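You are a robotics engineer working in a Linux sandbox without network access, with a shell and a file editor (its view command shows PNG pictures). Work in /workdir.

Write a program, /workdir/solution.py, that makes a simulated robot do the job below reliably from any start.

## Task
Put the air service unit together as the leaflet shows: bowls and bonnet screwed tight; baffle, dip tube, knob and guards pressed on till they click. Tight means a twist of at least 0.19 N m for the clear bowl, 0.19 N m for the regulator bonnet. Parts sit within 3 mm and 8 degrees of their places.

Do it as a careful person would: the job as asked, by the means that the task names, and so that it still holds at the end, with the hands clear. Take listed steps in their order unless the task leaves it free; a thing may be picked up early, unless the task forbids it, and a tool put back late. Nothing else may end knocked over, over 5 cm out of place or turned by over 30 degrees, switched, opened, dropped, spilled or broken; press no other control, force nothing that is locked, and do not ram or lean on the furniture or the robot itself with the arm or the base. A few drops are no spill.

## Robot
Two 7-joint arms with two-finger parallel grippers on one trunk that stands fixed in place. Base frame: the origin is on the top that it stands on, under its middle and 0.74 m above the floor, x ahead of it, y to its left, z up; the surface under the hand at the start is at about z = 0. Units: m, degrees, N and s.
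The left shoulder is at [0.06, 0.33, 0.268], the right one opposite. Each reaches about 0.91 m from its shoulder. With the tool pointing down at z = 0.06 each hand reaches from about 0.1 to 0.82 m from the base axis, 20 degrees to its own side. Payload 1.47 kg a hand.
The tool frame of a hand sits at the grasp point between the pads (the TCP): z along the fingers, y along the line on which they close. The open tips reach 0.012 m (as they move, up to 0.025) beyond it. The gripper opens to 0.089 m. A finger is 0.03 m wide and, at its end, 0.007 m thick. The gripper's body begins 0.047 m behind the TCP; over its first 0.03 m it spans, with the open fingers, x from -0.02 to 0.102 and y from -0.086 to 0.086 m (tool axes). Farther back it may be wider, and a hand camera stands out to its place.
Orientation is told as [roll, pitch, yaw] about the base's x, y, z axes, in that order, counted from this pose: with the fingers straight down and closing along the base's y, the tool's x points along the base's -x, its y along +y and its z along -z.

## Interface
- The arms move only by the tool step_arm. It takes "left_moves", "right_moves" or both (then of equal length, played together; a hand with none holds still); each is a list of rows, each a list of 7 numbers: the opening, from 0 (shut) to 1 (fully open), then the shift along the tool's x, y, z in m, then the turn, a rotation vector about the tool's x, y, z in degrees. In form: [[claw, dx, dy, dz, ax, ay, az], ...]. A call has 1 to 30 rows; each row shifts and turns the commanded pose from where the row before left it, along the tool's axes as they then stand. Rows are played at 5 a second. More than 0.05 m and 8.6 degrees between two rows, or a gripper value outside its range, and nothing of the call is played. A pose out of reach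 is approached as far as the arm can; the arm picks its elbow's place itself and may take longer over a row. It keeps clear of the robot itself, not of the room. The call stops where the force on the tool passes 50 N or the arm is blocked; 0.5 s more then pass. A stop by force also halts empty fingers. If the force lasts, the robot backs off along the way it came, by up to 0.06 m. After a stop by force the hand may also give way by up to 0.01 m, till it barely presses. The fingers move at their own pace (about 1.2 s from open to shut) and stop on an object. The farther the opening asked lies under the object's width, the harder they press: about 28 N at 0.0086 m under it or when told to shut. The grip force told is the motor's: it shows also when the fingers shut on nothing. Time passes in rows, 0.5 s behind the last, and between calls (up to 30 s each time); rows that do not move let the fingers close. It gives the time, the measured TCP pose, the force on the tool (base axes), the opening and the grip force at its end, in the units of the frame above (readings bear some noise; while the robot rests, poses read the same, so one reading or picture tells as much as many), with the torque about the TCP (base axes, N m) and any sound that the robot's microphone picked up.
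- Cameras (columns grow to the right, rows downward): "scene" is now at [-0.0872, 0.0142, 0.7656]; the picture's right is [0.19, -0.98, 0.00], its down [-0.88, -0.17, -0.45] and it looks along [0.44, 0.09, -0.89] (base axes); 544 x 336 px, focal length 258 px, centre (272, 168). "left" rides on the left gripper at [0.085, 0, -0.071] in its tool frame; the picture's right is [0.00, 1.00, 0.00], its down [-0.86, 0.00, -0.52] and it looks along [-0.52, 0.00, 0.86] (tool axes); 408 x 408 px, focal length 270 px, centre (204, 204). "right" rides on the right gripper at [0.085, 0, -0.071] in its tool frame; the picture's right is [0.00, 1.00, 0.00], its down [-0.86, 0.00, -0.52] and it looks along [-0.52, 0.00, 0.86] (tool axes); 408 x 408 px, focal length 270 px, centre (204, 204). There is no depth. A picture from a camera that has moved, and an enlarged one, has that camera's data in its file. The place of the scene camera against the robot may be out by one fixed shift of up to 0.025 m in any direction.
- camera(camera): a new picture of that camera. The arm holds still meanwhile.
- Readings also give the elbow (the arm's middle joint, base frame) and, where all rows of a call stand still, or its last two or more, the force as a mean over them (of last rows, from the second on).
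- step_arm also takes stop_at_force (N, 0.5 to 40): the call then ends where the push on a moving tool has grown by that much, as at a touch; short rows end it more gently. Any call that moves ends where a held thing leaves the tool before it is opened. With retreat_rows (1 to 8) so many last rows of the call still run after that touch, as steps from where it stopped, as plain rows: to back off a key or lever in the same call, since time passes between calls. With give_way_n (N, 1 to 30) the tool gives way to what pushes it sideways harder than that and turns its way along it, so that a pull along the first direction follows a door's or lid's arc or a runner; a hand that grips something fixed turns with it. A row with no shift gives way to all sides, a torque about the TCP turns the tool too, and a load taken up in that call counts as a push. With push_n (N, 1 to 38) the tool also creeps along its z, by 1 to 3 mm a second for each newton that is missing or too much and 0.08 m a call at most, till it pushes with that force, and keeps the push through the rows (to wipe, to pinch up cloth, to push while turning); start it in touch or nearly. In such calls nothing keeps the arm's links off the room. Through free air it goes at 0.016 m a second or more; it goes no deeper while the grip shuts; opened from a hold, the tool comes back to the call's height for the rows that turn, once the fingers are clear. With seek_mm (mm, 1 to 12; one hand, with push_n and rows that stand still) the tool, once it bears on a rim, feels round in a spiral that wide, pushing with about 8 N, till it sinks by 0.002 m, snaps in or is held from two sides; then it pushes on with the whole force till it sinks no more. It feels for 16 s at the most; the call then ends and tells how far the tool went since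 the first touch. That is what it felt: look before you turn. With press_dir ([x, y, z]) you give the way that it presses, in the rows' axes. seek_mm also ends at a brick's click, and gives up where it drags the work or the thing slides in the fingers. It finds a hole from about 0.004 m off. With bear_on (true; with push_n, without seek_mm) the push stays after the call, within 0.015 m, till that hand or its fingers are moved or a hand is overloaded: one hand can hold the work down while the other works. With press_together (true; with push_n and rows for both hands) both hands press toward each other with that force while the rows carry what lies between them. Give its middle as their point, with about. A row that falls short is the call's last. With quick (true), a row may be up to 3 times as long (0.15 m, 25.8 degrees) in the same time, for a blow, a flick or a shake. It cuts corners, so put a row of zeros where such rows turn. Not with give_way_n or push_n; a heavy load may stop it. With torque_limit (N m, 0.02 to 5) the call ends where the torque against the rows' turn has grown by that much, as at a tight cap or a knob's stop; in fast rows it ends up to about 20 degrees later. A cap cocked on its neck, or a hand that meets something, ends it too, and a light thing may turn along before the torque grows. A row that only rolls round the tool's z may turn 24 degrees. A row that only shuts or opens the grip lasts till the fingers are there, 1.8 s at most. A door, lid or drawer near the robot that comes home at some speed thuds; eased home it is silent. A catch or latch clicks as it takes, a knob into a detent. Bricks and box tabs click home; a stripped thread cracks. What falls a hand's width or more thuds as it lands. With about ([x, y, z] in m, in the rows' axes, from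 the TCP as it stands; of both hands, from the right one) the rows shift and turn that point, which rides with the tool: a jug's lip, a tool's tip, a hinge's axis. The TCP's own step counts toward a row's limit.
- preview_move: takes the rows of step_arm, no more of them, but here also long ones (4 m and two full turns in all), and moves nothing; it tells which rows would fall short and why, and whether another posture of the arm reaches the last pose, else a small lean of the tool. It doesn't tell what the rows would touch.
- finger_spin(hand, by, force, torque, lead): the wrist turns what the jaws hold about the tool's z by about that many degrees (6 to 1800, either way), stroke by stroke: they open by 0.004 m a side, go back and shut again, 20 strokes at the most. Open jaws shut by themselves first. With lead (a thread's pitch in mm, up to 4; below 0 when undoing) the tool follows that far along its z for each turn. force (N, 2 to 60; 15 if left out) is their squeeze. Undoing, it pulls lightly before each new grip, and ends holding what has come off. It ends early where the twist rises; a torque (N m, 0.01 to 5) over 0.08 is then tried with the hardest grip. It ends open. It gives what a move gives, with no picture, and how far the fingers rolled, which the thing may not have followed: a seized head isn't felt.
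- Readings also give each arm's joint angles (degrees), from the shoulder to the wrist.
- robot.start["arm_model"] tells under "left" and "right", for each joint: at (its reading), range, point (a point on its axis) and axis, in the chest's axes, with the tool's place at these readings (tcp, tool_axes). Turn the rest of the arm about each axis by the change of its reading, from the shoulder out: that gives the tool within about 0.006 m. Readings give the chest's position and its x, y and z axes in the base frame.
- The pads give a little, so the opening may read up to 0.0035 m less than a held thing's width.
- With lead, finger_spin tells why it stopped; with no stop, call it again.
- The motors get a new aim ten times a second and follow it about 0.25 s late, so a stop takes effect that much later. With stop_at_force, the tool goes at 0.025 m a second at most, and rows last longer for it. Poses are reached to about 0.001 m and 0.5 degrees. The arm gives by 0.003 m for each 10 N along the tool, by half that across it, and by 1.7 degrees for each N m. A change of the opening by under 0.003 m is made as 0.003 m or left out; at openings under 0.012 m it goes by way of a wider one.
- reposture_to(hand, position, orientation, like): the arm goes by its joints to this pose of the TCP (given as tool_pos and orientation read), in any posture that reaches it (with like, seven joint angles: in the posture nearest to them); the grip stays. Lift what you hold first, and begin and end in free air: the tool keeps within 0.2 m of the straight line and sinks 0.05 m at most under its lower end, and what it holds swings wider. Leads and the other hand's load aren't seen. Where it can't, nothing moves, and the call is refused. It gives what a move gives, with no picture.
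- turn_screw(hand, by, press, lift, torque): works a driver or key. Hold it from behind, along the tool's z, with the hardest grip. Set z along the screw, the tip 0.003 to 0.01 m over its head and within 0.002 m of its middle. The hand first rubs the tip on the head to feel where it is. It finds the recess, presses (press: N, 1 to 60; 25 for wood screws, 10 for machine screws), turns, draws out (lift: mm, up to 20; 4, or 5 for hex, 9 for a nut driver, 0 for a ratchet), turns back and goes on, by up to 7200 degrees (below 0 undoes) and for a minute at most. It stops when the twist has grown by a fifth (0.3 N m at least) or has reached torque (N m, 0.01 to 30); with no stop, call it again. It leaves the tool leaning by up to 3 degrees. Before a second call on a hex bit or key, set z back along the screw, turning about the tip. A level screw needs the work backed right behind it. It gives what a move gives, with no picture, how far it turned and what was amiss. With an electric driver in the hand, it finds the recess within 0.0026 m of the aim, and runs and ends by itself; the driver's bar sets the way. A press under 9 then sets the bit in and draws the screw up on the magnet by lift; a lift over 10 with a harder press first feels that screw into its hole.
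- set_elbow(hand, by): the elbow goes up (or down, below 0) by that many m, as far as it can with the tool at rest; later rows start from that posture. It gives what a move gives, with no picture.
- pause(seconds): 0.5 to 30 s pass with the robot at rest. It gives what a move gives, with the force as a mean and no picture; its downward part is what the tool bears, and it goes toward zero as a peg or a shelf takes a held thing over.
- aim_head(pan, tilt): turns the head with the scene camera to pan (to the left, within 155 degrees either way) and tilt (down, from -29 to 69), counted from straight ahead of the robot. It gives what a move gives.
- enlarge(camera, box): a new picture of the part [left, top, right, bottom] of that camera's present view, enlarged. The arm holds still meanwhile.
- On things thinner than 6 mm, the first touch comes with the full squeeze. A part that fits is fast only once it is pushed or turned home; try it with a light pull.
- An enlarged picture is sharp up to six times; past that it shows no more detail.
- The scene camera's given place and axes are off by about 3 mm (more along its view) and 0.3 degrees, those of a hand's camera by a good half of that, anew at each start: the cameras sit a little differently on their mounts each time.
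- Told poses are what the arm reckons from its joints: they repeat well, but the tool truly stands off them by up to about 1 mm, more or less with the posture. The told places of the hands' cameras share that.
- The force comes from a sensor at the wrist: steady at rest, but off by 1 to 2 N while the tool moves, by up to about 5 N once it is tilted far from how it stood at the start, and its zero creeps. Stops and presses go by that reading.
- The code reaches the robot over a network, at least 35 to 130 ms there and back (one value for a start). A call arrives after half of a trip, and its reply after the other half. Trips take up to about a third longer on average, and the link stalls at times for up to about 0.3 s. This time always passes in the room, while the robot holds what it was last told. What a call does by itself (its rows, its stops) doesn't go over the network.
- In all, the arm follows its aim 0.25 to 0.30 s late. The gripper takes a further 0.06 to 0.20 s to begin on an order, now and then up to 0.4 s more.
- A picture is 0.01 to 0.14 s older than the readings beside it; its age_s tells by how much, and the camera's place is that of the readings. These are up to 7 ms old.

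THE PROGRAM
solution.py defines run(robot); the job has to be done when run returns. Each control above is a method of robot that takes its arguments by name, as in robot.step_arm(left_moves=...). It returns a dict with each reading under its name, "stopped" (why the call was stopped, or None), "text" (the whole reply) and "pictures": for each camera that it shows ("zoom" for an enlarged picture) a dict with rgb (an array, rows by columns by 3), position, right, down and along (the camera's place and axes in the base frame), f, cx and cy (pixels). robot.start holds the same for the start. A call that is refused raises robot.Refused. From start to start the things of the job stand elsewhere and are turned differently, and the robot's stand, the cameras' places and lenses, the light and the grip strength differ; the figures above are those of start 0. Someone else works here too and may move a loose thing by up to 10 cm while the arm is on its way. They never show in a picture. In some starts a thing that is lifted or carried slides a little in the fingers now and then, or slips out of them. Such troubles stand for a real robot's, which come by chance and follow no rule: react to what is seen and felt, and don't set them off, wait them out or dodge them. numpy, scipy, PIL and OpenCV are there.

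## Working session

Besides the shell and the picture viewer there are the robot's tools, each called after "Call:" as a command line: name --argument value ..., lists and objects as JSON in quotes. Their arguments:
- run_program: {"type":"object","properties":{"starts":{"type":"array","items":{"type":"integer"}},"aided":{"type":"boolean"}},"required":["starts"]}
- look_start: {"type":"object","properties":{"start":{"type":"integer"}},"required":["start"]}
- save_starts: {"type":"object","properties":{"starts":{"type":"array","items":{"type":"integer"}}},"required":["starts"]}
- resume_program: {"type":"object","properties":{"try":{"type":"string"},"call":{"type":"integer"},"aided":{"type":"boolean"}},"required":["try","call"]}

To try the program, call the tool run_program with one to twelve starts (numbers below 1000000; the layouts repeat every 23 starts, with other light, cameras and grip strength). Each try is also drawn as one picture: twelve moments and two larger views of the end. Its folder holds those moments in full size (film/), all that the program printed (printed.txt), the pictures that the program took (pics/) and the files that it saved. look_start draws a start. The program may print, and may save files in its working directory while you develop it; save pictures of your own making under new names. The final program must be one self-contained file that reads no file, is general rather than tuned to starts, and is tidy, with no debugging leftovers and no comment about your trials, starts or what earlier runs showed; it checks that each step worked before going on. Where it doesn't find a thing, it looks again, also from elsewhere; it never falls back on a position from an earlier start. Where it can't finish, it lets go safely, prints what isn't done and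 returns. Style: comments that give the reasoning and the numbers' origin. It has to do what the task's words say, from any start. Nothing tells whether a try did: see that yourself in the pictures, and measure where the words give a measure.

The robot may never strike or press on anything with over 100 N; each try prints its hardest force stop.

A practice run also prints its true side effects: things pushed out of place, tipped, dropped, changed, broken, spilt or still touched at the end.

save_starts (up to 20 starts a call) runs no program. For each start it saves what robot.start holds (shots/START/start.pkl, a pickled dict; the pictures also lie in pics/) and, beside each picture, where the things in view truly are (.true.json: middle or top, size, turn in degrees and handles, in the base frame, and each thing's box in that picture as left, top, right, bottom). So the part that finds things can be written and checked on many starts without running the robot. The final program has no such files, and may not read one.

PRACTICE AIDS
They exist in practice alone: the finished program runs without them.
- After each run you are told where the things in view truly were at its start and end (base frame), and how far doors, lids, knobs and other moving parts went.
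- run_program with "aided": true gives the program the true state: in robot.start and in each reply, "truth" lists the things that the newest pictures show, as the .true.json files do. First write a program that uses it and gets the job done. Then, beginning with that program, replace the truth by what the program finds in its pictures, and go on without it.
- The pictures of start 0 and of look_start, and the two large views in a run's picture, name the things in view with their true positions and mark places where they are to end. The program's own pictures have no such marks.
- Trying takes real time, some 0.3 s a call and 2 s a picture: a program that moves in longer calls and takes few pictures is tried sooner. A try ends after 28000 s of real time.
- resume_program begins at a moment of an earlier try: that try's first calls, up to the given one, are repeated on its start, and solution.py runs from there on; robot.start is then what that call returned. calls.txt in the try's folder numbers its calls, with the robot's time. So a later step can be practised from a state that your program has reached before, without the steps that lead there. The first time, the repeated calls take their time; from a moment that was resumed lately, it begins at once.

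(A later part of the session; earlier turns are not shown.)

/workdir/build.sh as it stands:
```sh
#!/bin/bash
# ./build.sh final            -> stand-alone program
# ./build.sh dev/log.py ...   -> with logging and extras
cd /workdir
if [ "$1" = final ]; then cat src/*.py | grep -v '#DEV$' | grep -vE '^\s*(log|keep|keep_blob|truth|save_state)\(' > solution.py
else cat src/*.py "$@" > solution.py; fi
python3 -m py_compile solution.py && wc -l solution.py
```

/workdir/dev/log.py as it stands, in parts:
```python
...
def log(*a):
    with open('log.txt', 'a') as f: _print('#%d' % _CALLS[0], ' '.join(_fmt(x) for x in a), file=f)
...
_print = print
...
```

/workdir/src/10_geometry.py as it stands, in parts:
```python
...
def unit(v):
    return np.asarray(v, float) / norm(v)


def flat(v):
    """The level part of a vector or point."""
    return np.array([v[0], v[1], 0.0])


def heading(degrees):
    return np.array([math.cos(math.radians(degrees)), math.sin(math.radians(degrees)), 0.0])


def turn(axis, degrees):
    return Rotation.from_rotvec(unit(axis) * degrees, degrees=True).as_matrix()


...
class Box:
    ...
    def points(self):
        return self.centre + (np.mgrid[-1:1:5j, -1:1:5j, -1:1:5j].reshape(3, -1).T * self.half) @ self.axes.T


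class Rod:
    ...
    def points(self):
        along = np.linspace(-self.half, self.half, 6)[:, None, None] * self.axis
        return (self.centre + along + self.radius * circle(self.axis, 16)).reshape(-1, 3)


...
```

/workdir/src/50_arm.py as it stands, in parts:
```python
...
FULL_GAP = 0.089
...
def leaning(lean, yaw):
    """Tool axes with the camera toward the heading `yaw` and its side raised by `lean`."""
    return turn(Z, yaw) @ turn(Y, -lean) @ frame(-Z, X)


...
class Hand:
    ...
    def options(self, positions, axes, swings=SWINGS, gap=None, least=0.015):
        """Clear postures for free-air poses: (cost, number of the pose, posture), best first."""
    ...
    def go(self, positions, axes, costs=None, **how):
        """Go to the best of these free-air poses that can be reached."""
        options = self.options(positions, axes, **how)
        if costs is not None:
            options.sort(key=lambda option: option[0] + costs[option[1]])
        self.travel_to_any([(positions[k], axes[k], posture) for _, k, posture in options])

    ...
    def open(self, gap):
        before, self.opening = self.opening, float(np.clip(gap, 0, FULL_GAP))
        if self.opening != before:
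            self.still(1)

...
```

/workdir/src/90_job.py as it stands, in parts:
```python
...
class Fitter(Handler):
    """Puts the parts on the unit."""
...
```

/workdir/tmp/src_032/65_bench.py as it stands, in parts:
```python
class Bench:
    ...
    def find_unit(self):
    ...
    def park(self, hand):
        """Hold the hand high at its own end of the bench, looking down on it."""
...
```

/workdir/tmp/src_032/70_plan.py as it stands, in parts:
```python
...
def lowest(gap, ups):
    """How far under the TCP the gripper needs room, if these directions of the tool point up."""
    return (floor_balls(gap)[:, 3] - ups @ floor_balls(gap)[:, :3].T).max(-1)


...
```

```bash
cd /workdir && sed -n 108,142p runs/038_start34/log.txt | cut -c1-520; echo; grep -n "poppet spring" runs/038_start57/log.txt | cut -c1-300 | head -20; ls runs/038_start34 | head -50; cat runs/038_start34/moves.txt | awk '$1>=325 && $1<=372' | cut -c1-250
```

```text
#326 press 14 [-0.5212, -0.575, -0.8495] [-1.8, 3.1, 14.9] [0.2, 0.1, 180.0] 0.0000
#329 sits dip tube [-0.5203, 0.4774, -0.7419] 1.0000 TRUE [0.2788, 0.425] z[66.0, 126.0] tilt 0
#329 plan poppet spring left 2.3180 0 None [-30.3, 2.58, 29.42] 0 0 [0.0, 0.0233, 0.0869] [0.12, 0.0, 0.0] [54.71, 16.64, 35.0, 131.2, -57.64, 8.85, -38.67] [64.15, -8.36, -50.0, 83.76, -6.53, 101.57, 13.13]
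#340 second look [0.0466, -0.2507, 0.0075] 0.0105 0.2962 0.9199 poppet spring [0.045, -0.2496, 0.0] [0.0, 0.0, 1.0]
#341 measure poppet spring [-2.25, 1.25, 0.0] 0.0000 0.8743 [44.36, -249.44, 0.0]
#344    ~ step_arm 437.8000 [0.0147, -0.2363, 0.0296] F [0.5, -0.1, -0.5] gap 0.0000  ["left hand out of reach, approached as far as the arm can: row 1 (row 1: the arm would meet the robot's body; short by 0.005 m and 0.0 degrees)"]
#344 swept poppet spring [0.12, 0.0, 0.0] [0.0147, -0.2363, 0.0296] [0.5, -0.1, -0.5]
#356 identify [0.0469, -0.2508, 0.01] 0.0131 0.0000 0.9114 poppet spring [0.0468, -0.2503, 0.0] [0.0, 0.0, 1.0]
#356 plan poppet spring left 2.6491 0 None [30.3, -2.58, 29.42] 0 0 [0.0, 0.0233, 0.0869] [0.12, 0.0, 0.0] [24.46, 35.33, 70.0, 128.11, -83.22, 28.49, 154.68] [64.15, -8.36, -50.0, 83.76, -6.53, 101.57, 13.13]
#367 second look [0.0468, -0.2503, 0.0075] 0.0105 0.1045 0.8959 poppet spring [0.0456, -0.2489, 0.0] [0.0, 0.0, 1.0]
#368 measure poppet spring [-1.5, 1.4, 0.0] 0.0000 0.7537 [45.34, -248.92, 0.0]
#370 measure poppet spring [1.41, -0.98, 0.0] 0.0000 0.8199 [46.75, -249.9, 0.0]
#371    ~ step_arm 480.5000 [0.0168, -0.2362, 0.033] F [0.6, 0.7, -0.3] gap 0.0000  ["left hand out of reach, approached as far as the arm can: row 8 (row 8: the arm would meet the robot's body; short by 0.004 m and 0.0 degrees)"]
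#372    ~ step_arm 481.4000 [0.0167, -0.2361, 0.0331] F [0.5, 0.6, -0.3] gap 0.0000  ["left hand out of reach, approached as far as the arm can: row 1 (row 1: the arm would meet the robot's body; short by 0.004 m and 0.0 degrees)"]
#372 swept poppet spring [0.12, 0.0, 0.0] [0.0167, -0.2361, 0.0331] [0.5, 0.6, -0.3]
#387 identify [0.0468, -0.2506, 0.01] 0.0127 0.0000 0.9157 poppet spring [0.0466, -0.2504, 0.0] [0.0, 0.0, 1.0]
#387 plan poppet spring left 2.9218 0 None [30.24, 2.58, 29.42] 0 0 [-0.006, 0.0225, 0.0869] [-0.1739, -0.0466, 0.0] [51.41, 14.74, 35.0, 131.4, -64.06, 13.94, -21.73] [64.15, -8.36, -50.0, 83.76, -6.53, 101.57, 13.13]
#395 second look [0.0466, -0.2504, 0.0075] 0.0105 0.1600 0.9133 poppet spring [0.0451, -0.2493, 0.0] [0.0, 0.0, 1.0]
#396 measure poppet spring [-1.54, 1.13, 0.0] 0.0000 0.7700 [45.06, -249.29, 0.0]
#398 measure poppet spring [0.8077, -0.2007, 0.0] 0.0000 0.9327 [45.87, -249.5, 0.0]
#400    ~ step_arm 521.9000 [0.0486, -0.2363, 0.0263] F [0.3, 0.1, -0.3] gap 0.0000  ["left hand out of reach, approached as far as the arm can: row 6 (row 6: the arm would meet the robot's body; short by 0.005 m and 0.0 degrees)"]
#401    ~ step_arm 522.7000 [0.0488, -0.2362, 0.0263] F [0.5, 0.1, -0.3] gap 0.0000  ["left hand out of reach, approached as far as the arm can: row 1 (row 1: the arm would meet the robot's body; short by 0.005 m and 0.0 degrees)"]
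#401 swept poppet spring [-0.1739, -0.0466, 0.0] [0.0488, -0.2362, 0.0263] [0.5, 0.1, -0.3]
#412 identify [0.0306, -0.2542, 0.01] 0.0123 0.0000 0.8951 poppet spring [0.0311, -0.2544, -0.0] [0.0, 0.0, 1.0]
#412 plan poppet spring left 3.1022 0 None [-30.24, 2.58, 29.42] 0 0 [-0.006, 0.0225, 0.0869] [0.0966, 0.0259, 0.0] [62.34, 18.83, 35.0, 125.22, -65.28, 21.67, -13.44] [64.15, -8.36, -50.0, 83.76, -6.53, 101.57, 13.13]
#421 second look [0.0311, -0.2544, 0.0075] 0.0105 0.3177 0.9112 poppet spring [0.0297, -0.2542, 0.0] [0.0, 0.0, 1.0]
#422 measure poppet spring [-1.41, 0.21, 0.0] 0.0000 0.8385 [29.68, -254.18, -0.0]
#424    ~ step_arm 556.4000 [-0.0034, -0.247, 0.0405] F [0.8, 0.4, -0.3] gap 0.0000  ["left hand out of reach, approached as far as the arm can: row 6 (row 6: the arm would meet the robot's body; short by 0.004 m and 0.0 degrees)"]
#425 !! poppet spring: the hand was held up on its way to the poppet spring
#436 identify [0.0307, -0.2542, 0.01] 0.0130 0.0000 0.9122 poppet spring [0.0311, -0.2544, 0.0] [0.0, 0.0, 1.0]
#436 plan poppet spring left 4.1024 0 None [-30.24, 2.58, 29.42] 0 0 [-0.006, 0.0225, 0.0869] [0.0966, 0.0259, 0.0] [62.34, 18.83, 35.0, 125.22, -65.28, 21.67, -13.44] [64.15, -8.36, -50.0, 83.76, -6.53, 101.57, 13.13]
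#446 second look [0.0311, -0.2544, 0.0075] 0.0105 0.2369 0.9276 poppet spring [0.0293, -0.2539, 0.0] [0.0, 0.0, 1.0]
#447 measure poppet spring [-1.95, 0.39, 0.0] 0.0000 0.7801 [29.14, -254.01, 0.0]
#449    ~ step_arm 595.0000 [-0.0048, -0.2466, 0.0395] F [0.2, 0.2, -0.2] gap 0.0000  ["left hand out of reach, approached as far as the arm can: row 5 (row 5: the arm would meet the robot's body; short by 0.003 m and 0.0 degrees)"]
#450 !! poppet spring: the hand was held up on its way to the poppet spring

16:#102 identify [0.0474, -0.2505, 0.01] 0.0135 0.0000 0.8864 poppet spring [0.0477, -0.2499, 0.0] [0.0, 0.0, 1.0]
113:#338 plan poppet spring left 2.2644 0 None [-30.3, 2.58, 29.42] 0 0 [0.0, 0.0233, 0.0869] [0.12, 0.0, 0.0] [54.52, 16.51, 35.0, 131.43, -57.57, 8.67, -38.84] [65.34, -7.75, -50.0, 83.44, -6.05, 101.5, 14.41]
114:#348 second look [0.0477, -0.2499, 0.0075] 0.0105 0.1681 0.9034 poppet spring [0.0457, -0.2491, -0.0] [0.0, 0.0, 1.0]
115:#349 measure poppet spring [-2.32, 0.87, 0.0] 0.0000 0.8010 [45.42, -249.02, 0.0]
117:#352 swept poppet spring [0.12, 0.0, 0.0] [0.0155, -0.236, 0.0267] [-0.6, 0.1, 0.2]
118:#362 identify [0.0477, -0.2504, 0.01] 0.0125 0.0000 0.9235 poppet spring [0.0478, -0.2504, 0.0] [0.0, 0.0, 1.0]
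119:#362 plan poppet spring right 2.5190 0 None [30.3, -4.49, 29.45] 0 0 [0.0, 0.0344, 0.0831] [0.12, 0.0, 0.0] [98.14, -12.05, 0.0, 155.8, 5.83, 81.01, 94.87] [-21.5, -27.9, -0.5, 115.0, -0.1, 92.9, -22.0]
120:#367 second look [0.0478, -0.2504, 0.0075] 0.0105 0.2476 0.8904 poppet spring [0.0471, -0.2495, 0.0] [0.0, 0.0, 1.0]
121:#368 measure poppet spring [-0.6881, 0.8655, 0.0] 0.0000 0.7794 [47.09, -249.52, 0.0]
122:#370 measure poppet spring [-0.0329, -0.6173, 0.0] 0.0000 0.7571 [47.06, -250.14, 0.0]
123:#372 swept poppet spring [0.12, 0.0, 0.0] [0.1367, -0.2329, 0.0239] [-1.6, -0.5, -2.7]
124:#378 identify [0.1595, -0.2518, 0.01] 0.0123 0.0000 0.9146 poppet spring [0.1597, -0.2519, 0.0] [0.0, 0.0, 1.0]
125:#378 plan poppet spring left 1.3786 -30 -30 [15.25, 0.0, 27.23] 14.6000 28.6000 [0.0, 0.0, 0.09] None [73.65, 22.73, 0.0, 110.94, 43.6, 39.53, 85.94] [65.34, -7.75, -50.0, 83.44, -6.05, 101.5, 14.41]
126:#386 second look [0.1597, -0.2519, 0.0075] 0.0105 0.0000 0.8500 poppet spring [0.1597, -0.2498, 0.0] [0.0, 0.0, 1.0]
127:#387 measure poppet spring [-0.07, 2.14, 0.0] 0.0000 0.6847 [159.59, -249.75, 0.0]
128:#389 measure poppet spring [0.6368, -0.1041, 0.0] 0.0000 0.5830 [160.22, -249.85, 0.0]
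129:#391 gripped poppet spring 14.8000 14.6000 22.2 [0.1867, -0.5361, 0.2922] [-0.5, 0.1, 0.3]
130:#394 in hand poppet spring 3348 0.9332 0.7751 0.0000 14.8000 TRUE [-2.0, 0.2, 0.0] tilt 0/0
131:#399 in hand poppet spring 3348 0.9323 0.8038 -0.1109 14.8000 TRUE [-1.8, 0.7, 1.0] tilt 0/0
133:#401 put down poppet spring [0.6844, -0.0278, 0.0543] [-0.4, -0.2, 0.3] TRUE [-1.4, 0.3, 0.1] tilt 0/0
b086.pkl
b087.pkl
b088.pkl
b089.pkl
b090.pkl
b091.pkl
b095.pkl
b097.pkl
b098.pkl
b099.pkl
b100.pkl
b102.pkl
b103.pkl
b107.pkl
b119.pkl
b120.pkl
b124.pkl
b131.pkl
b150.pkl
b173.pkl
b196.pkl
b220.pkl
b256.pkl
b276.pkl
b305.pkl
b340.pkl
b356.pkl
b367.pkl
b387.pkl
b395.pkl
b412.pkl
b421.pkl
b436.pkl
b446.pkl
b461.pkl
b471.pkl
b488.pkl
b498.pkl
b516.pkl
b524.pkl
b539.pkl
b549.pkl
b565.pkl
b575.pkl
b589.pkl
b598.pkl
b612.pkl
b620.pkl
b635.pkl
b644.pkl
330 left 413.5 [50.8, -8.4, 3.4, 135.8, 0.4, 52.8, 53.9] [26.67, -14.87, 2.17, 128.83, 0.3, 66.23, 28.67] [27.2, -14.9, 1.7, 128.9, 0.2, 66.1, 28.7] None
331 left 415.0 [27.2, -14.9, 1.7, 128.9, 0.2, 66.1, 28.7] [2.53, -21.33, 0.93, 121.87, 0.2, 79.67, 3.43] [2.6, -21.6, 0.9, 122.1, 0.2, 79.5, 3.4] None
332 left 416.5 [2.6, -21.6, 0.9, 122.1, 0.2, 79.5, 3.4] [-21.6, -27.8, -0.3, 114.9, 0.1, 93.1, -21.8] [-21.5, -27.8, -0.3, 114.8, 0.1, 93.3, -21.7] None
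333 right 417.9 [8.2, -31.2, 1.3, 117.2, 1.1, 94.0, 9.5] [36.18, -19.78, -24.35, 100.48, -2.72, 97.79, 11.32] [34.4, -19.6, -23.0, 100.7, -2.2, 97.6, 10.6] None
334 right 420.1 [34.4, -19.6, -23.0, 100.7, -2.2, 97.6, 10.6] [64.15, -8.36, -50.0, 83.76, -6.53, 101.57, 13.13] [59.5, -7.6, -46.3, 83.7, -5.6, 101.6, 12.1] None
336 left 426.3 [-21.5, -27.6, -0.3, 114.6, 0.0, 93.3, -21.7] [13.52, -12.31, 7.11, 125.73, -16.97, 60.86, -31.63] [12.7, -12.2, 7.7, 125.6, -16.6, 60.9, -32.0] None
337 left 428.6 [12.7, -12.2, 7.7, 125.6, -16.6, 60.9, -32.0] [48.54, 2.98, 14.52, 136.85, -33.94, 28.43, -41.56] [46.7, 3.0, 16.3, 136.8, -33.9, 28.5, -41.9] None
338 left 429.9 [46.7, 3.0, 16.3, 136.8, -33.9, 28.5, -41.9] [54.71, 16.64, 35.0, 131.2, -57.64, 8.85, -38.67] [54.6, 16.5, 35.4, 131.2, -57.1, 9.4, -39.0] None
346 left 442.2 [54.9, 16.7, 35.2, 131.2, -57.0, 9.1, -38.8] [34.97, 12.67, 34.37, 133.22, -46.36, 26.77, -16.27] [35.0, 12.7, 34.1, 133.3, -46.2, 26.5, -16.3] None
347 left 444.1 [35.0, 12.7, 34.1, 133.3, -46.2, 26.5, -16.3] [6.69, -7.57, 17.03, 124.06, -23.13, 59.94, -19.03] [10.9, -7.4, 12.9, 123.9, -23.6, 60.4, -18.8] None
348 left 445.6 [10.9, -7.4, 12.9, 123.9, -23.6, 60.4, -18.8] [-21.6, -27.8, -0.3, 114.9, 0.1, 93.1, -21.8] [-21.8, -28.0, -0.2, 114.9, 0.2, 93.0, -22.0] None
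349 right 447.8 [59.4, -7.6, -46.2, 83.7, -5.6, 101.6, 12.1] [52.31, -30.33, -30.8, 108.21, -3.73, 100.59, 20.78] [49.2, -29.2, -29.1, 108.1, -2.5, 100.6, 19.1] None
350 right 449.1 [49.2, -29.2, -29.1, 108.1, -2.5, 100.6, 19.1] [45.22, -53.07, -15.4, 132.73, -1.87, 99.58, 29.45] [43.3, -53.0, -14.7, 133.0, -1.1, 99.3, 28.3] None
351 right 450.5 [43.3, -53.0, -14.7, 133.0, -1.1, 99.3, 28.3] [38.13, -75.8, 0.0, 157.24, -0.0, 98.57, 38.13] [37.2, -75.8, 0.2, 157.3, 0.3, 98.4, 37.1] None
357 right 457.9 [37.2, -75.8, 0.3, 157.3, 0.3, 98.4, 37.2] [46.18, -53.32, -16.47, 132.79, -1.98, 99.46, 29.18] [43.1, -52.7, -15.0, 132.8, -0.7, 99.4, 27.1] None
358 right 459.2 [43.1, -52.7, -15.0, 132.8, -0.7, 99.4, 27.1] [55.17, -30.84, -33.23, 108.28, -4.26, 100.51, 21.16] [51.9, -29.8, -31.3, 108.3, -3.0, 100.4, 19.7] None
359 right 460.6 [51.9, -29.8, -31.3, 108.3, -3.0, 100.4, 19.7] [64.15, -8.36, -50.0, 83.76, -6.53, 101.57, 13.13] [60.2, -7.5, -47.0, 83.5, -5.7, 101.8, 12.4] None
360 left 462.8 [-21.8, -27.9, -0.2, 114.9, 0.2, 93.1, -21.8] [-8.75, -19.77, -2.01, 119.39, -12.73, 92.65, -0.2] [-8.9, -19.7, -1.7, 119.4, -12.8, 92.8, -0.2] None
361 left 464.1 [-8.9, -19.7, -1.7, 119.4, -12.8, 92.8, -0.2] [4.29, -11.64, -3.81, 123.87, -25.65, 92.2, 21.41] [3.5, -11.5, -3.0, 123.8, -25.6, 92.4, 21.1] None
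362 left 465.6 [3.5, -11.5, -3.0, 123.8, -25.6, 92.4, 21.1] [9.34, 0.1, 14.64, 124.93, -40.04, 76.27, 54.73] [13.2, 0.0, 10.7, 125.1, -40.0, 76.2, 54.7] None
363 left 467.2 [13.2, 0.0, 10.7, 125.1, -40.0, 76.2, 54.7] [14.38, 11.84, 33.09, 125.99, -54.43, 60.34, 88.04] [16.0, 11.6, 31.4, 125.9, -54.0, 60.2, 87.5] None
364 left 468.9 [16.0, 11.6, 31.4, 125.9, -54.0, 60.2, 87.5] [19.42, 23.58, 51.55, 127.05, -68.83, 44.42, 121.36] [21.6, 22.8, 49.3, 126.8, -67.3, 43.9, 120.5] None
365 left 470.4 [21.6, 22.8, 49.3, 126.8, -67.3, 43.9, 120.5] [24.46, 35.33, 70.0, 128.11, -83.22, 28.49, 154.68] [25.5, 33.4, 68.4, 128.3, -82.0, 26.5, 154.5] None
```

```bash
cd /workdir && ls runs/038_start34/state* runs/038_start55/state*; grep -h "would meet" runs/03*/log.txt runs/029*/log.txt | cut -c1-250 | awk '{print}' | sed 's/approached as far as the arm can//' | sort | uniq | head -60; grep -c "would meet" runs/03*/log.txt runs/029*/log.txt | grep -v ":0"
```

```text
runs/038_start34/state084.pkl
runs/038_start34/state161.pkl
runs/038_start34/state168.pkl
runs/038_start34/state206.pkl
runs/038_start34/state213.pkl
runs/038_start34/state232.pkl
runs/038_start34/state247.pkl
runs/038_start34/state315.pkl
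runs/038_start34/state329.pkl
runs/038_start34/state425.pkl
runs/038_start34/state450.pkl
runs/038_start34/state475.pkl
runs/038_start34/state502.pkl
runs/038_start34/state528.pkl
runs/038_start34/state553.pkl
runs/038_start34/state579.pkl
runs/038_start34/state602.pkl
runs/038_start34/state613.pkl
runs/038_start34/state624.pkl
runs/038_start34/state648.pkl
runs/038_start34/state670.pkl
runs/038_start34/state695.pkl
runs/038_start34/state720.pkl
runs/038_start55/state083.pkl
runs/038_start55/state135.pkl
runs/038_start55/state142.pkl
runs/038_start55/state156.pkl
runs/038_start55/state164.pkl
runs/038_start55/state207.pkl
runs/038_start55/state213.pkl
runs/038_start55/state217.pkl
runs/038_start55/state220.pkl
runs/038_start55/state223.pkl
runs/038_start55/state226.pkl
runs/038_start55/state229.pkl
runs/038_start55/state232.pkl
runs/038_start55/state235.pkl
runs/038_start55/state238.pkl
runs/038_start55/state241.pkl
runs/038_start55/state244.pkl
runs/038_start55/state247.pkl
runs/038_start55/state250.pkl
runs/038_start55/state253.pkl
runs/038_start55/state257.pkl
runs/038_start55/state260.pkl
runs/038_start55/state263.pkl
runs/038_start55/state267.pkl
#1004    ~ step_arm 1521.8000 [0.0165, -0.236, 0.0283] F [0.4, 0.8, 0.4] gap 0.0000  ["left hand out of reach, : row 1 (row 1: the arm would meet the robot's body; short by 0.005 m and 0.0 degrees)"]
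#1022    ~ step_arm 1551.8000 [0.0169, -0.2357, 0.0263] F [0.3, 0.5, 0.0] gap 0.0000  ["left hand out of reach, : row 1 (row 1: the arm would meet the robot's body; short by 0.004 m and 0.0 degrees)"]
#160    ~ step_arm 179.3000 [0.1612, 0.2941, 0.1053] F [-0.1, 0.2, -0.1] gap 0.0316  ["right hand out of reach, : row 6 (row 6: the arm would meet the robot's body; short by 0.005 m and 0.0 degrees)"]
#220    ~ step_arm 257.1000 [0.1508, -0.2874, 0.1059] F [-0.6, 0.0, -0.1] gap 0.0224  ["left hand out of reach, : row 4 (row 4: the arm would meet the robot's body; short by 0.003 m and 0.0 degrees)"]
#241    ~ step_arm 296.5000 [0.1504, -0.2877, 0.1052] F [0.8, -0.3, -0.5] gap 0.0220  ["left hand out of reach, : row 5 (row 5: the arm would meet the robot's body; short by 0.005 m and 0.0 degrees)"]
#261    ~ step_arm 314.8000 [0.1496, -0.2863, 0.1058] F [0.2, -0.2, -0.3] gap 0.0229  ["left hand out of reach, : row 4 (row 4: the arm would meet the robot's body; short by 0.003 m and 0.0 degrees)"]
#315    ~ step_arm 415.4000 [0.0165, -0.2355, 0.0287] F [-0.1, 0.4, -0.3] gap 0.0000  ["left hand out of reach, : row 1 (row 1: the arm would meet the robot's body; short by 0.005 m and 0.0 degrees)"]
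#336    ~ step_arm 451.9000 [0.0162, -0.2359, 0.0323] F [1.0, 0.3, 0.0] gap 0.0000  ["left hand out of reach, : row 8 (row 8: the arm would meet the robot's body; short by 0.004 m and 0.0 degrees)"]
#337    ~ step_arm 452.8000 [0.0162, -0.2358, 0.0324] F [1.0, 0.3, -0.3] gap 0.0000  ["left hand out of reach, : row 1 (row 1: the arm would meet the robot's body; short by 0.004 m and 0.0 degrees)"]
#344    ~ step_arm 437.8000 [0.0147, -0.2363, 0.0296] F [0.5, -0.1, -0.5] gap 0.0000  ["left hand out of reach, : row 1 (row 1: the arm would meet the robot's body; short by 0.005 m and 0.0 degrees)"]
#352    ~ step_arm 435.9000 [0.0155, -0.236, 0.0267] F [-0.6, 0.1, 0.2] gap 0.0000  ["left hand out of reach, : row 1 (row 1: the arm would meet the robot's body; short by 0.004 m and 0.0 degrees)"]
#364    ~ step_arm 461.4000 [0.0239, -0.2314, 0.1076] F [0.9, 1.1, -0.5] gap 0.0289  ["right hand out of reach, : row 6 (row 6: the arm would meet the robot's body; short by 0.005 m and 0.0 degrees)"]
#371    ~ step_arm 441.6000 [0.024, -0.2315, 0.1083] F [-0.7, -0.9, 0.2] gap 0.0288  ["right hand out of reach, : row 6 (row 6: the arm would meet the robot's body; short by 0.005 m and 0.0 degrees)"]
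#371    ~ step_arm 480.5000 [0.0168, -0.2362, 0.033] F [0.6, 0.7, -0.3] gap 0.0000  ["left hand out of reach, : row 8 (row 8: the arm would meet the robot's body; short by 0.004 m and 0.0 degrees)"]
#372    ~ step_arm 481.4000 [0.0167, -0.2361, 0.0331] F [0.5, 0.6, -0.3] gap 0.0000  ["left hand out of reach, : row 1 (row 1: the arm would meet the robot's body; short by 0.004 m and 0.0 degrees)"]
#376    ~ step_arm 516.2000 [0.0158, -0.2361, 0.0291] F [0.6, 0.3, -0.5] gap 0.0000  ["left hand out of reach, : row 1 (row 1: the arm would meet the robot's body; short by 0.005 m and 0.0 degrees)"]
#395    ~ step_arm 543.5000 [0.0146, -0.2366, 0.0316] F [0.1, 0.3, 0.1] gap 0.0000  ["left hand out of reach, : row 7 (row 7: the arm would meet the robot's body; short by 0.004 m and 0.0 degrees)"]
#396    ~ step_arm 544.4000 [0.0146, -0.2364, 0.0316] F [0.0, 0.1, 0.0] gap 0.0000  ["left hand out of reach, : row 1 (row 1: the arm would meet the robot's body; short by 0.005 m and 0.0 degrees)"]
#400    ~ step_arm 521.9000 [0.0486, -0.2363, 0.0263] F [0.3, 0.1, -0.3] gap 0.0000  ["left hand out of reach, : row 6 (row 6: the arm would meet the robot's body; short by 0.005 m and 0.0 degrees)"]
#401    ~ step_arm 522.7000 [0.0488, -0.2362, 0.0263] F [0.5, 0.1, -0.3] gap 0.0000  ["left hand out of reach, : row 1 (row 1: the arm would meet the robot's body; short by 0.005 m and 0.0 degrees)"]
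#415    ~ step_arm 572.9000 [0.0152, -0.2359, 0.0298] F [0.4, 0.1, -0.4] gap 0.0000  ["left hand out of reach, : row 1 (row 1: the arm would meet the robot's body; short by 0.005 m and 0.0 degrees)"]
#424    ~ step_arm 556.4000 [-0.0034, -0.247, 0.0405] F [0.8, 0.4, -0.3] gap 0.0000  ["left hand out of reach, : row 6 (row 6: the arm would meet the robot's body; short by 0.004 m and 0.0 degrees)"]
#435    ~ step_arm 599.5000 [0.0161, -0.236, 0.0292] F [0.5, 0.3, -0.2] gap 0.0000  ["left hand out of reach, : row 1 (row 1: the arm would meet the robot's body; short by 0.005 m and 0.0 degrees)"]
#449    ~ step_arm 595.0000 [-0.0048, -0.2466, 0.0395] F [0.2, 0.2, -0.2] gap 0.0000  ["left hand out of reach, : row 5 (row 5: the arm would meet the robot's body; short by 0.003 m and 0.0 degrees)"]
#474    ~ step_arm 633.6000 [-0.004, -0.2469, 0.0403] F [0.6, 0.3, -0.2] gap 0.0000  ["left hand out of reach, : row 6 (row 6: the arm would meet the robot's body; short by 0.004 m and 0.0 degrees)"]
#501    ~ step_arm 684.1000 [-0.0036, -0.2457, 0.04] F [0.8, -0.1, 0.0] gap 0.0000  ["left hand out of reach, : row 6 (row 6: the arm would meet the robot's body; short by 0.004 m and 0.0 degrees)"]
#509    ~ step_arm 719.4000 [0.0154, -0.2366, 0.0289] F [0.4, 0.0, -0.6] gap 0.0000  ["left hand out of reach, : row 1 (row 1: the arm would meet the robot's body; short by 0.005 m and 0.0 degrees)"]
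#527    ~ step_arm 730.0000 [-0.0034, -0.2468, 0.0409] F [0.5, 0.2, -0.2] gap 0.0000  ["left hand out of reach, : row 6 (row 6: the arm would meet the robot's body; short by 0.004 m and 0.0 degrees)"]
#549    ~ step_arm 784.6000 [0.0167, -0.2354, 0.0271] F [0.2, -0.1, -0.2] gap 0.0000  ["left hand out of reach, : row 1 (row 1: the arm would meet the robot's body; short by 0.005 m and 0.0 degrees)"]
#552    ~ step_arm 786.9000 [-0.003, -0.246, 0.0405] F [0.8, 0.4, 0.1] gap 0.0000  ["left hand out of reach, : row 5 (row 5: the arm would meet the robot's body; short by 0.004 m and 0.0 degrees)"]
#568    ~ step_arm 816.6000 [0.015, -0.2362, 0.0286] F [0.7, 0.6, 0.4] gap 0.0000  ["left hand out of reach, : row 1 (row 1: the arm would meet the robot's body; short by 0.005 m and 0.0 degrees)"]
#578    ~ step_arm 828.4000 [-0.0043, -0.2464, 0.0402] F [0.4, 0.7, 0.4] gap 0.0000  ["left hand out of reach, : row 6 (row 6: the arm would meet the robot's body; short by 0.004 m and 0.0 degrees)"]
#588    ~ step_arm 847.9000 [0.0157, -0.2364, 0.0287] F [1.0, 0.6, 0.0] gap 0.0000  ["left hand out of reach, : row 1 (row 1: the arm would meet the robot's body; short by 0.005 m and 0.0 degrees)"]
#595    ~ step_arm 649.3000 [0.0241, -0.2318, 0.1087] F [-1.1, -1.0, 0.7] gap 0.0288  ["right hand out of reach, : row 6 (row 6: the arm would meet the robot's body; short by 0.005 m and 0.0 degrees)"]
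#601    ~ step_arm 873.8000 [-0.0049, -0.2461, 0.0397] F [0.4, 0.6, 0.0] gap 0.0000  ["left hand out of reach, : row 6 (row 6: the arm would meet the robot's body; short by 0.004 m and 0.0 degrees)"]
#623    ~ step_arm 947.1000 [-0.0032, -0.2459, 0.0409] F [0.3, 0.5, 0.0] gap 0.0000  ["left hand out of reach, : row 6 (row 6: the arm would meet the robot's body; short by 0.004 m and 0.0 degrees)"]
#647    ~ step_arm 989.0000 [-0.0043, -0.2456, 0.0395] F [1.0, 0.0, 0.1] gap 0.0000  ["left hand out of reach, : row 6 (row 6: the arm would meet the robot's body; short by 0.004 m and 0.0 degrees)"]
#667    ~ step_arm 973.0000 [0.0176, -0.236, 0.0276] F [0.1, 0.7, -0.3] gap 0.0000  ["left hand out of reach, : row 1 (row 1: the arm would meet the robot's body; short by 0.004 m and 0.0 degrees)"]
#669    ~ step_arm 1031.3000 [-0.0039, -0.2467, 0.0411] F [0.5, 0.7, 0.1] gap 0.0000  ["left hand out of reach, : row 6 (row 6: the arm would meet the robot's body; short by 0.004 m and 0.0 degrees)"]
#688    ~ step_arm 1006.6000 [0.0164, -0.2364, 0.0306] F [0.9, 0.1, 0.2] gap 0.0000  ["left hand out of reach, : row 7 (row 7: the arm would meet the robot's body; short by 0.004 m and 0.0 degrees)"]
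#689    ~ step_arm 1007.5000 [0.0163, -0.2362, 0.0306] F [0.8, 0.1, 0.2] gap 0.0000  ["left hand out of reach, : row 1 (row 1: the arm would meet the robot's body; short by 0.005 m and 0.0 degrees)"]
#694    ~ step_arm 1076.8000 [-0.003, -0.2462, 0.0399] F [0.3, 0.2, 0.4] gap 0.0000  ["left hand out of reach, : row 6 (row 6: the arm would meet the robot's body; short by 0.004 m and 0.0 degrees)"]
#709    ~ step_arm 1043.6000 [0.0164, -0.2355, 0.0318] F [0.5, 0.3, 0.1] gap 0.0000  ["left hand out of reach, : row 7 (row 7: the arm would meet the robot's body; short by 0.004 m and 0.0 degrees)"]
#710    ~ step_arm 1045.3000 [0.0167, -0.2364, 0.0317] F [0.2, 0.4, -0.4] gap 0.0000  ["left hand out of reach, : row 1 (row 1: the arm would meet the robot's body; short by 0.004 m and 0.0 degrees)"]
#719    ~ step_arm 1112.2000 [-0.0037, -0.2456, 0.0397] F [0.5, 0.3, 0.3] gap 0.0000  ["left hand out of reach, : row 6 (row 6: the arm would meet the robot's body; short by 0.004 m and 0.0 degrees)"]
#746    ~ step_arm 1162.0000 [-0.0035, -0.2455, 0.0398] F [0.3, 0.2, -0.2] gap 0.0000  ["left hand out of reach, : row 6 (row 6: the arm would meet the robot's body; short by 0.004 m and 0.0 degrees)"]
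#781    ~ step_arm 1362.0000 [0.1794, 0.287, 0.101] F [-1.3, 0.5, 0.1] gap 0.0647  ["left hand out of reach, : row 7 (row 7: the arm would meet the robot's body; short by 0.003 m and 0.0 degrees)"]
#792    ~ step_arm 1376.5000 [0.1818, 0.2889, 0.0989] F [-1.3, 0.5, 0.0] gap 0.0647  ["left hand out of reach, : row 7 (row 7: the arm would meet the robot's body; short by 0.005 m and 0.0 degrees)"]
#803    ~ step_arm 1391.3000 [0.1798, 0.287, 0.1007] F [-1.0, 0.6, 0.0] gap 0.0647  ["left hand out of reach, : row 8 (row 8: the arm would meet the robot's body; short by 0.005 m and 0.0 degrees)"]
#808    ~ step_arm 1206.2000 [0.0175, -0.236, 0.0274] F [0.8, 0.5, -0.5] gap 0.0000  ["left hand out of reach, : row 1 (row 1: the arm would meet the robot's body; short by 0.005 m and 0.0 degrees)"]
#882    ~ step_arm 1319.6000 [0.0158, -0.2363, 0.0299] F [0.8, 0.5, 0.2] gap 0.0000  ["left hand out of reach, : row 7 (row 7: the arm would meet the robot's body; short by 0.004 m and 0.0 degrees)"]
#883    ~ step_arm 1320.5000 [0.0172, -0.236, 0.0295] F [0.8, -0.1, 0.0] gap 0.0000  ["left hand out of reach, : row 1 (row 1: the arm would meet the robot's body; short by 0.004 m and 0.0 degrees)"]
#905    ~ step_arm 1356.6000 [0.017, -0.2358, 0.0285] F [0.6, 0.4, 0.2] gap 0.0000  ["left hand out of reach, : row 1 (row 1: the arm would meet the robot's body; short by 0.005 m and 0.0 degrees)"]
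#924    ~ step_arm 1388.7000 [0.0154, -0.2359, 0.0298] F [0.5, 0.2, 0.0] gap 0.0000  ["left hand out of reach, : row 7 (row 7: the arm would meet the robot's body; short by 0.003 m and 0.0 degrees)"]
#925    ~ step_arm 1389.6000 [0.0166, -0.2356, 0.0299] F [0.3, 0.7, -0.3] gap 0.0000  ["left hand out of reach, : row 1 (row 1: the arm would meet the robot's body; short by 0.004 m and 0.0 degrees)"]
#983    ~ step_arm 1479.9000 [0.0162, -0.2362, 0.03] F [0.2, 0.8, 0.1] gap 0.0000  ["left hand out of reach, : row 7 (row 7: the arm would meet the robot's body; short by 0.003 m and 0.0 degrees)"]
#984    ~ step_arm 1480.7000 [0.0161, -0.2359, 0.03] F [0.3, 0.6, 0.5] gap 0.0000  ["left hand out of reach, : row 1 (row 1: the arm would meet the robot's body; short by 0.005 m and 0.0 degrees)"]
runs/030_start10/log.txt:1
runs/032_start28/log.txt:1
runs/032_start32/log.txt:4
runs/032_start33/log.txt:1
runs/032_start34/log.txt:27
runs/038_start28/log.txt:1
runs/038_start34/log.txt:19
runs/038_start56/log.txt:1
runs/038_start57/log.txt:1
runs/029_start5/log.txt:1
```

```bash
cd /workdir && grep -n "" runs/038_start55/log.txt | sed -n 50,100p | cut -c1-330; ls runs/038_start55/film | head -20
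```

```text
50:#164 plan baffle right 2.0021 -15 -15 [4.27, 0.0, 33.64] 18.0000 32.0000 [0.0, 0.0, 0.09] None [75.59, 43.65, 0.0, 73.83, 15.63, 55.75, 112.56] [-4.3, -31.9, -0.8, 117.6, -0.2, 94.3, -5.0]
51:#176 second look [0.1853, 0.3496, 0.0085] 0.0181 0.0000 0.9366 baffle [0.1858, 0.349, 0.0] [0.0, 0.0, 1.0]
52:#177 measure baffle [0.4693, -0.6036, -0.0] 0.0000 0.7584 [185.78, 348.96, 0.0]
53:#179 measure baffle [0.0418, -0.0727, -0.0] 0.0000 0.8026 [185.82, 348.89, 0.0]
54:#181 gripped baffle 18.0000 18.0000 23.8 [0.0429, 0.5528, 0.5031] [0.0, -0.1, 0.4]
55:#184 in hand baffle 1173 0.8761 0.4938 0.0000 18.0000 TRUE [-0.1, 0.2, 0.1] tilt 0/0
56:#189 in hand baffle 1173 0.8210 0.4949 0.0000 18.0000 TRUE [0.4, -0.2, 0.1] tilt 0/0
57:#191    ~ step_arm 213.7000 [0.1327, 0.0903, 0.0341] F [0.2, 0.0, 0.4] gap 0.0180 row 10 (right hand): FORCE []
58:#191 put down baffle [0.5345, 0.1522, -0.2121] [0.2, 0.0, 0.4] TRUE [0.5, 0.3, -0.6] tilt 0/0
59:#193 plan baffle right 0.0334 0 None [0.0, 0.0, 30.7] 18.0000 32.0000 [0.0, 0.0, 0.09] None [80.74, 0.77, 0.0, 135.29, 0.01, 43.94, 65.77] [-4.3, -31.9, -0.8, 117.6, -0.2, 94.3, -5.0]
60:#196 second look [0.1284, 0.0903, 0.0085] 0.0181 0.0000 0.9727 baffle [0.1286, 0.0903, 0.0] [0.0, 0.0, 1.0]
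61:#197 measure baffle [0.1472, 0.2195, 0.0] 0.0000 0.9607 [128.51, 90.53, 0.0]
62:#199 measure baffle [-0.0955, 0.0629, 0.0] 0.0000 0.9441 [128.41, 90.6, 0.0]
63:#201 gripped baffle 17.6000 18.0000 24.4 [0.1876, -0.1975, -0.5] [-0.2, -0.1, 0.3]
64:#204 in hand baffle 1061 0.9042 0.5503 0.0000 17.6000 TRUE [0.7, -0.1, -0.2] tilt 0/0
65:#205    ~ reposture_to 230.6000 [0.2987, 0.0788, 0.18] F [0.3, 0.0, 0.4] gap 0.0080 stopped (right hand): the held thing left the tool; the commanded pose is now the measured one []
66:#205 !! baffle: the baffle slipped out of the fingers
67:#213 identify [0.0033, 0.0692, 0.01] 0.0155 0.0000 0.7811 baffle [0.001, 0.0734, 0.0155] [0.7612, -0.4473, -0.4695]
68:#213 !! baffle: no way to take the baffle
69:#217 identify [0.0046, 0.0686, 0.01] 0.0151 0.0000 0.7983 baffle [0.0007, 0.0729, 0.0155] [0.7637, -0.4432, -0.4695]
70:#217 !! baffle: no way to take the baffle
71:#220 identify [0.005, 0.0689, 0.01] 0.0141 0.0000 0.7993 baffle [0.0012, 0.0731, 0.0155] [0.7622, -0.4456, -0.4695]
72:#220 !! baffle: no way to take the baffle
73:#223 identify [0.0052, 0.0684, 0.01] 0.0146 0.0000 0.7859 baffle [0.0012, 0.073, 0.0155] [0.7638, -0.4429, -0.4695]
74:#223 !! baffle: no way to take the baffle
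75:#226 identify [0.0048, 0.068, 0.01] 0.0157 0.0000 0.7772 baffle [0.0012, 0.073, 0.0155] [0.7634, -0.4437, -0.4695]
76:#226 !! baffle: no way to take the baffle
77:#229 identify [0.0046, 0.0683, 0.01] 0.0160 0.0000 0.7844 baffle [0.0012, 0.073, 0.0155] [0.7629, -0.4444, -0.4695]
78:#229 !! baffle: no way to take the baffle
79:#232 identify [0.0049, 0.0683, 0.01] 0.0143 0.0000 0.7833 baffle [0.0012, 0.073, 0.0155] [0.7638, -0.443, -0.4695]
80:#232 !! baffle: no way to take the baffle
81:#235 identify [0.0051, 0.0683, 0.01] 0.0156 0.0000 0.7953 baffle [0.0012, 0.073, 0.0155] [0.7638, -0.443, -0.4695]
82:#235 !! baffle: no way to take the baffle
83:#238 identify [0.0052, 0.0681, 0.01] 0.0161 0.0000 0.7899 baffle [0.0012, 0.073, 0.0155] [0.7634, -0.4437, -0.4695]
84:#238 !! baffle: no way to take the baffle
85:#241 identify [0.0053, 0.0684, 0.01] 0.0133 0.0000 0.7862 baffle [0.0012, 0.073, 0.0155] [0.7636, -0.4433, -0.4695]
86:#241 !! baffle: no way to take the baffle
87:#244 identify [0.0052, 0.0679, 0.01] 0.0172 0.0000 0.7886 baffle [0.0012, 0.073, 0.0155] [0.7633, -0.4438, -0.4695]
88:#244 !! baffle: no way to take the baffle
89:#247 identify [0.0052, 0.068, 0.01] 0.0160 0.0000 0.7770 baffle [0.0012, 0.073, 0.0155] [0.7632, -0.4439, -0.4695]
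90:#247 !! baffle: no way to take the baffle
91:#250 identify [0.0051, 0.0684, 0.01] 0.0139 0.0000 0.7896 baffle [0.0012, 0.073, 0.0155] [0.7637, -0.4432, -0.4695]
92:#250 !! baffle: no way to take the baffle
93:#253 identify [0.0049, 0.0681, 0.01] 0.0138 0.0000 0.7842 baffle [0.0012, 0.073, 0.0155] [0.7635, -0.4435, -0.4695]
94:#253 !! baffle: no way to take the baffle
95:#257 identify [0.0054, 0.0683, 0.01] 0.0148 0.0000 0.7828 baffle [0.0012, 0.073, 0.0155] [0.7633, -0.4439, -0.4695]
96:#257 !! baffle: no way to take the baffle
97:#260 identify [0.0053, 0.0681, 0.01] 0.0146 0.0000 0.7951 baffle [0.0012, 0.073, 0.0155] [0.7634, -0.4437, -0.4695]
98:#260 !! baffle: no way to take the baffle
99:#263 identify [0.0051, 0.0678, 0.01] 0.0134 0.0000 0.7850 baffle [0.0012, 0.0729, 0.0155] [0.7643, -0.442, -0.4695]
100:#263 !! baffle: no way to take the baffle
00_0s.png
01_17s.png
02_39s.png
03_57s.png
04_79s.png
05_99s.png
06_125s.png
07_150s.png
08_190s.png
09_222s.png
10_280s.png
11_326s.png
```

```bash
cd /workdir
cat > dev/e17.py <<'E'
def run(robot):
    import traceback
    try:
        f = Fitter(robot); f.find_unit(); f.room.parts = []
        for h in f.hands: f.park(h)
        rng = np.random.default_rng(int(abs(f.room.origin[1]) * 1e6)); out = []; t0 = time.time()
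        for h in f.hands:
            f.park(h.other)
            for name, centre, r in (('own', flat(h.chain.points[0]), 0.19), ('other', flat(h.other.chain.points[0]), 0.19), ('mast', np.zeros(3), 0.17)):
                n = 0
                for _ in range(300):
                    if n >= 7: break
                    phi = rng.uniform(-130, 130)
                    ax = turn(heading(phi + 90 + rng.uniform(-70, 70)), rng.uniform(0, 55)) @ leaning(0, rng.uniform(0, 360))
                    gap = rng.choice([0, 0, 0.03])
                    p = centre + r * heading(phi) + 0.14 * Z
                    if not h.options([p], [ax], gap=gap): continue
                    try:
                        h.open(gap); h.go([p], [ax], gap=gap)
                    except Trouble as t:
                        continue
                    n += 1
                    for k in range(14):
                        ax2 = turn(rng.normal(size=3), rng.uniform(0, 20)) @ ax
                        low = p + rng.normal(0, 0.01, 3); low[2] = lowest(gap, ax2[2]) + 0.001
                        way = unit(flat(centre - low)); way = turn(Z, rng.uniform(-15, 15)) @ way
                        tw = Rotation.from_matrix(ax.T @ ax2).as_rotvec(degrees=True)
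                        rows = [[gap / FULL_GAP, *(ax.T @ (low - p)), *tw]] + [[gap / FULL_GAP, *(ax2.T @ way * 0.005), 0, 0, 0]] * 29
                        rep = robot.preview_move(**{h.side + '_moves': np.array(rows).tolist()})
                        out.append(dict(side=h.side, name=name, low=low, axes=ax2, way=way, gap=gap, posture=h.posture, other=h.other.posture, text=rep['text']))
                    pickle.dump(out, open('probe.pkl', 'wb'))
                    log('probed', h.side, name, n, time.time() - t0)
            f.park(h)
        _print(out[0]['text'][:1500])
    except Exception as e:
        log(traceback.format_exc()); _print('ENDED', repr(e))
E
./build.sh dev/log.py dev/e17.py
```

```text
2375 solution.py
```

Call:
run_program --starts '[0,11]' --aided true

```text
start 0: the program ran to its end; ended at 350 s after 803 calls; force stops 0; side effects: none; picture: runs/039_start0/film.png
truly, at the start (base frame, m): swirl ring middle [0.286, 0.38, 0.005], turned 99.0 degrees; poppet spring middle [0.278, 0.201, 0.008], turned -73.0 degrees; regulator diaphragm middle [0.434, -0.113, 0.01], turned 49.0 degrees; main spring middle [0.255, -0.09, 0.018], turned 69.0 degrees; spring button middle [0.274, 0.043, 0.006], turned -44.0 degrees; filter baffle middle [0.364, 0.392, 0.009], turned 163.0 degrees; clear bowl middle [0.235, 0.109, 0.022], turned -171.0 degrees; bowl guard middle [0.394, 0.494, 0.026], turned -119.0 degrees; clear bowl middle [0.101, 0.158, 0.022], turned 54.0 degrees; bowl guard middle [0.237, 0.297, 0.026], turned -9.0 degrees; regulator bonnet middle [0.582, -0.138, 0.021], turned -88.0 degrees; regulator knob middle [0.094, -0.085, 0.011], turned -171.0 degrees; dip tube middle [0.462, 0.136, 0.009], turned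 97.0 degrees; leaflet middle [0.61, 0.165, 0.133], turned -90.0 degrees
truly, at the end (base frame, m): swirl ring middle [0.286, 0.38, 0.005], turned 99.0 degrees; poppet spring middle [0.278, 0.201, 0.008], turned -73.0 degrees; brass poppet middle [0.34, -0.265, 0.009], turned -104.0 degrees; regulator diaphragm middle [0.434, -0.113, 0.01], turned 49.0 degrees; main spring middle [0.255, -0.09, 0.018], turned 69.0 degrees; spring button middle [0.274, 0.043, 0.006], turned -44.0 degrees; filter baffle middle [0.364, 0.392, 0.009], turned 163.0 degrees; clear bowl middle [0.235, 0.109, 0.022], turned -171.0 degrees; bowl guard middle [0.394, 0.494, 0.026], turned -119.0 degrees; clear bowl middle [0.101, 0.158, 0.022], turned 54.0 degrees; bowl guard middle [0.237, 0.297, 0.026], turned -9.0 degrees; regulator bonnet middle [0.582, -0.138, 0.021], turned -88.0 degrees; regulator knob middle [0.094, -0.085, 0.011], turned -171.0 degrees; dip tube middle [0.462, 0.136, 0.009], turned 97.0 degrees
left hand would fall short: row 16, 17, 18, 19, 20, 21, 22, 23, 24, 25, 26, 27, 28, 29, 30 (row 16: joint 1, 4 at its end (1 is at the shoulder); short by 0.004 m and 0.0 degrees; no clear posture reaches the last pose from here)

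start 11: the program ran to its end; ended at 457 s after 818 calls; force stops 0; side effects: none; picture: runs/039_start11/film.png
truly, at the start (base frame, m): filter element middle [0.154, 0.182, 0.017], turned -5.0 degrees; regulator diaphragm middle [0.046, -0.143, 0.01], turned 73.0 degrees; main spring middle [0.289, -0.183, 0.018], turned -44.0 degrees; spring button middle [0.312, -0.37, 0.006], turned 94.0 degrees; clear bowl middle [0.376, 0.316, 0.022], turned -11.0 degrees; bowl guard middle [0.304, 0.474, 0.026], turned -165.0 degrees; clear bowl middle [0.39, 0.066, 0.022], turned -46.0 degrees; bowl guard middle [0.22, 0.35, 0.026], turned -168.0 degrees; regulator bonnet middle [0.474, -0.252, 0.021], turned 26.0 degrees; regulator knob middle [0.408, -0.165, 0.011], turned 53.0 degrees; dip tube middle [0.24, 0.062, 0.009], turned 71.0 degrees; leaflet middle [0.577, 0.09, 0.133], turned -90.0 degrees
truly, at the end (base frame, m): filter element middle [0.171, 0.117, 0.017], turned -6.0 degrees; poppet spring middle [0.046, -0.25, 0.008], turned 85.0 degrees; brass poppet middle [0.21, -0.045, 0.009], turned 54.0 degrees; regulator diaphragm middle [0.046, -0.143, 0.01], turned 73.0 degrees; main spring middle [0.289, -0.183, 0.018], turned -44.0 degrees; spring button middle [0.312, -0.37, 0.006], turned 94.0 degrees; clear bowl middle [0.376, 0.316, 0.022], turned -11.0 degrees; bowl guard middle [0.304, 0.474, 0.026], turned -165.0 degrees; clear bowl middle [0.39, 0.066, 0.022], turned -46.0 degrees; bowl guard middle [0.22, 0.35, 0.026], turned -168.0 degrees; regulator bonnet middle [0.474, -0.252, 0.021], turned 26.0 degrees; regulator knob middle [0.408, -0.165, 0.011], turned 53.0 degrees; dip tube middle [0.24, 0.062, 0.009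], turned 71.0 degrees
left hand would fall short: row 20, 21, 22, 23, 24, 25, 26, 27, 28, 29, 30 (row 20: the arm would meet the robot's body; short by 0.004 m and 0.0 degrees; no clear posture reaches the last pose from here)
```

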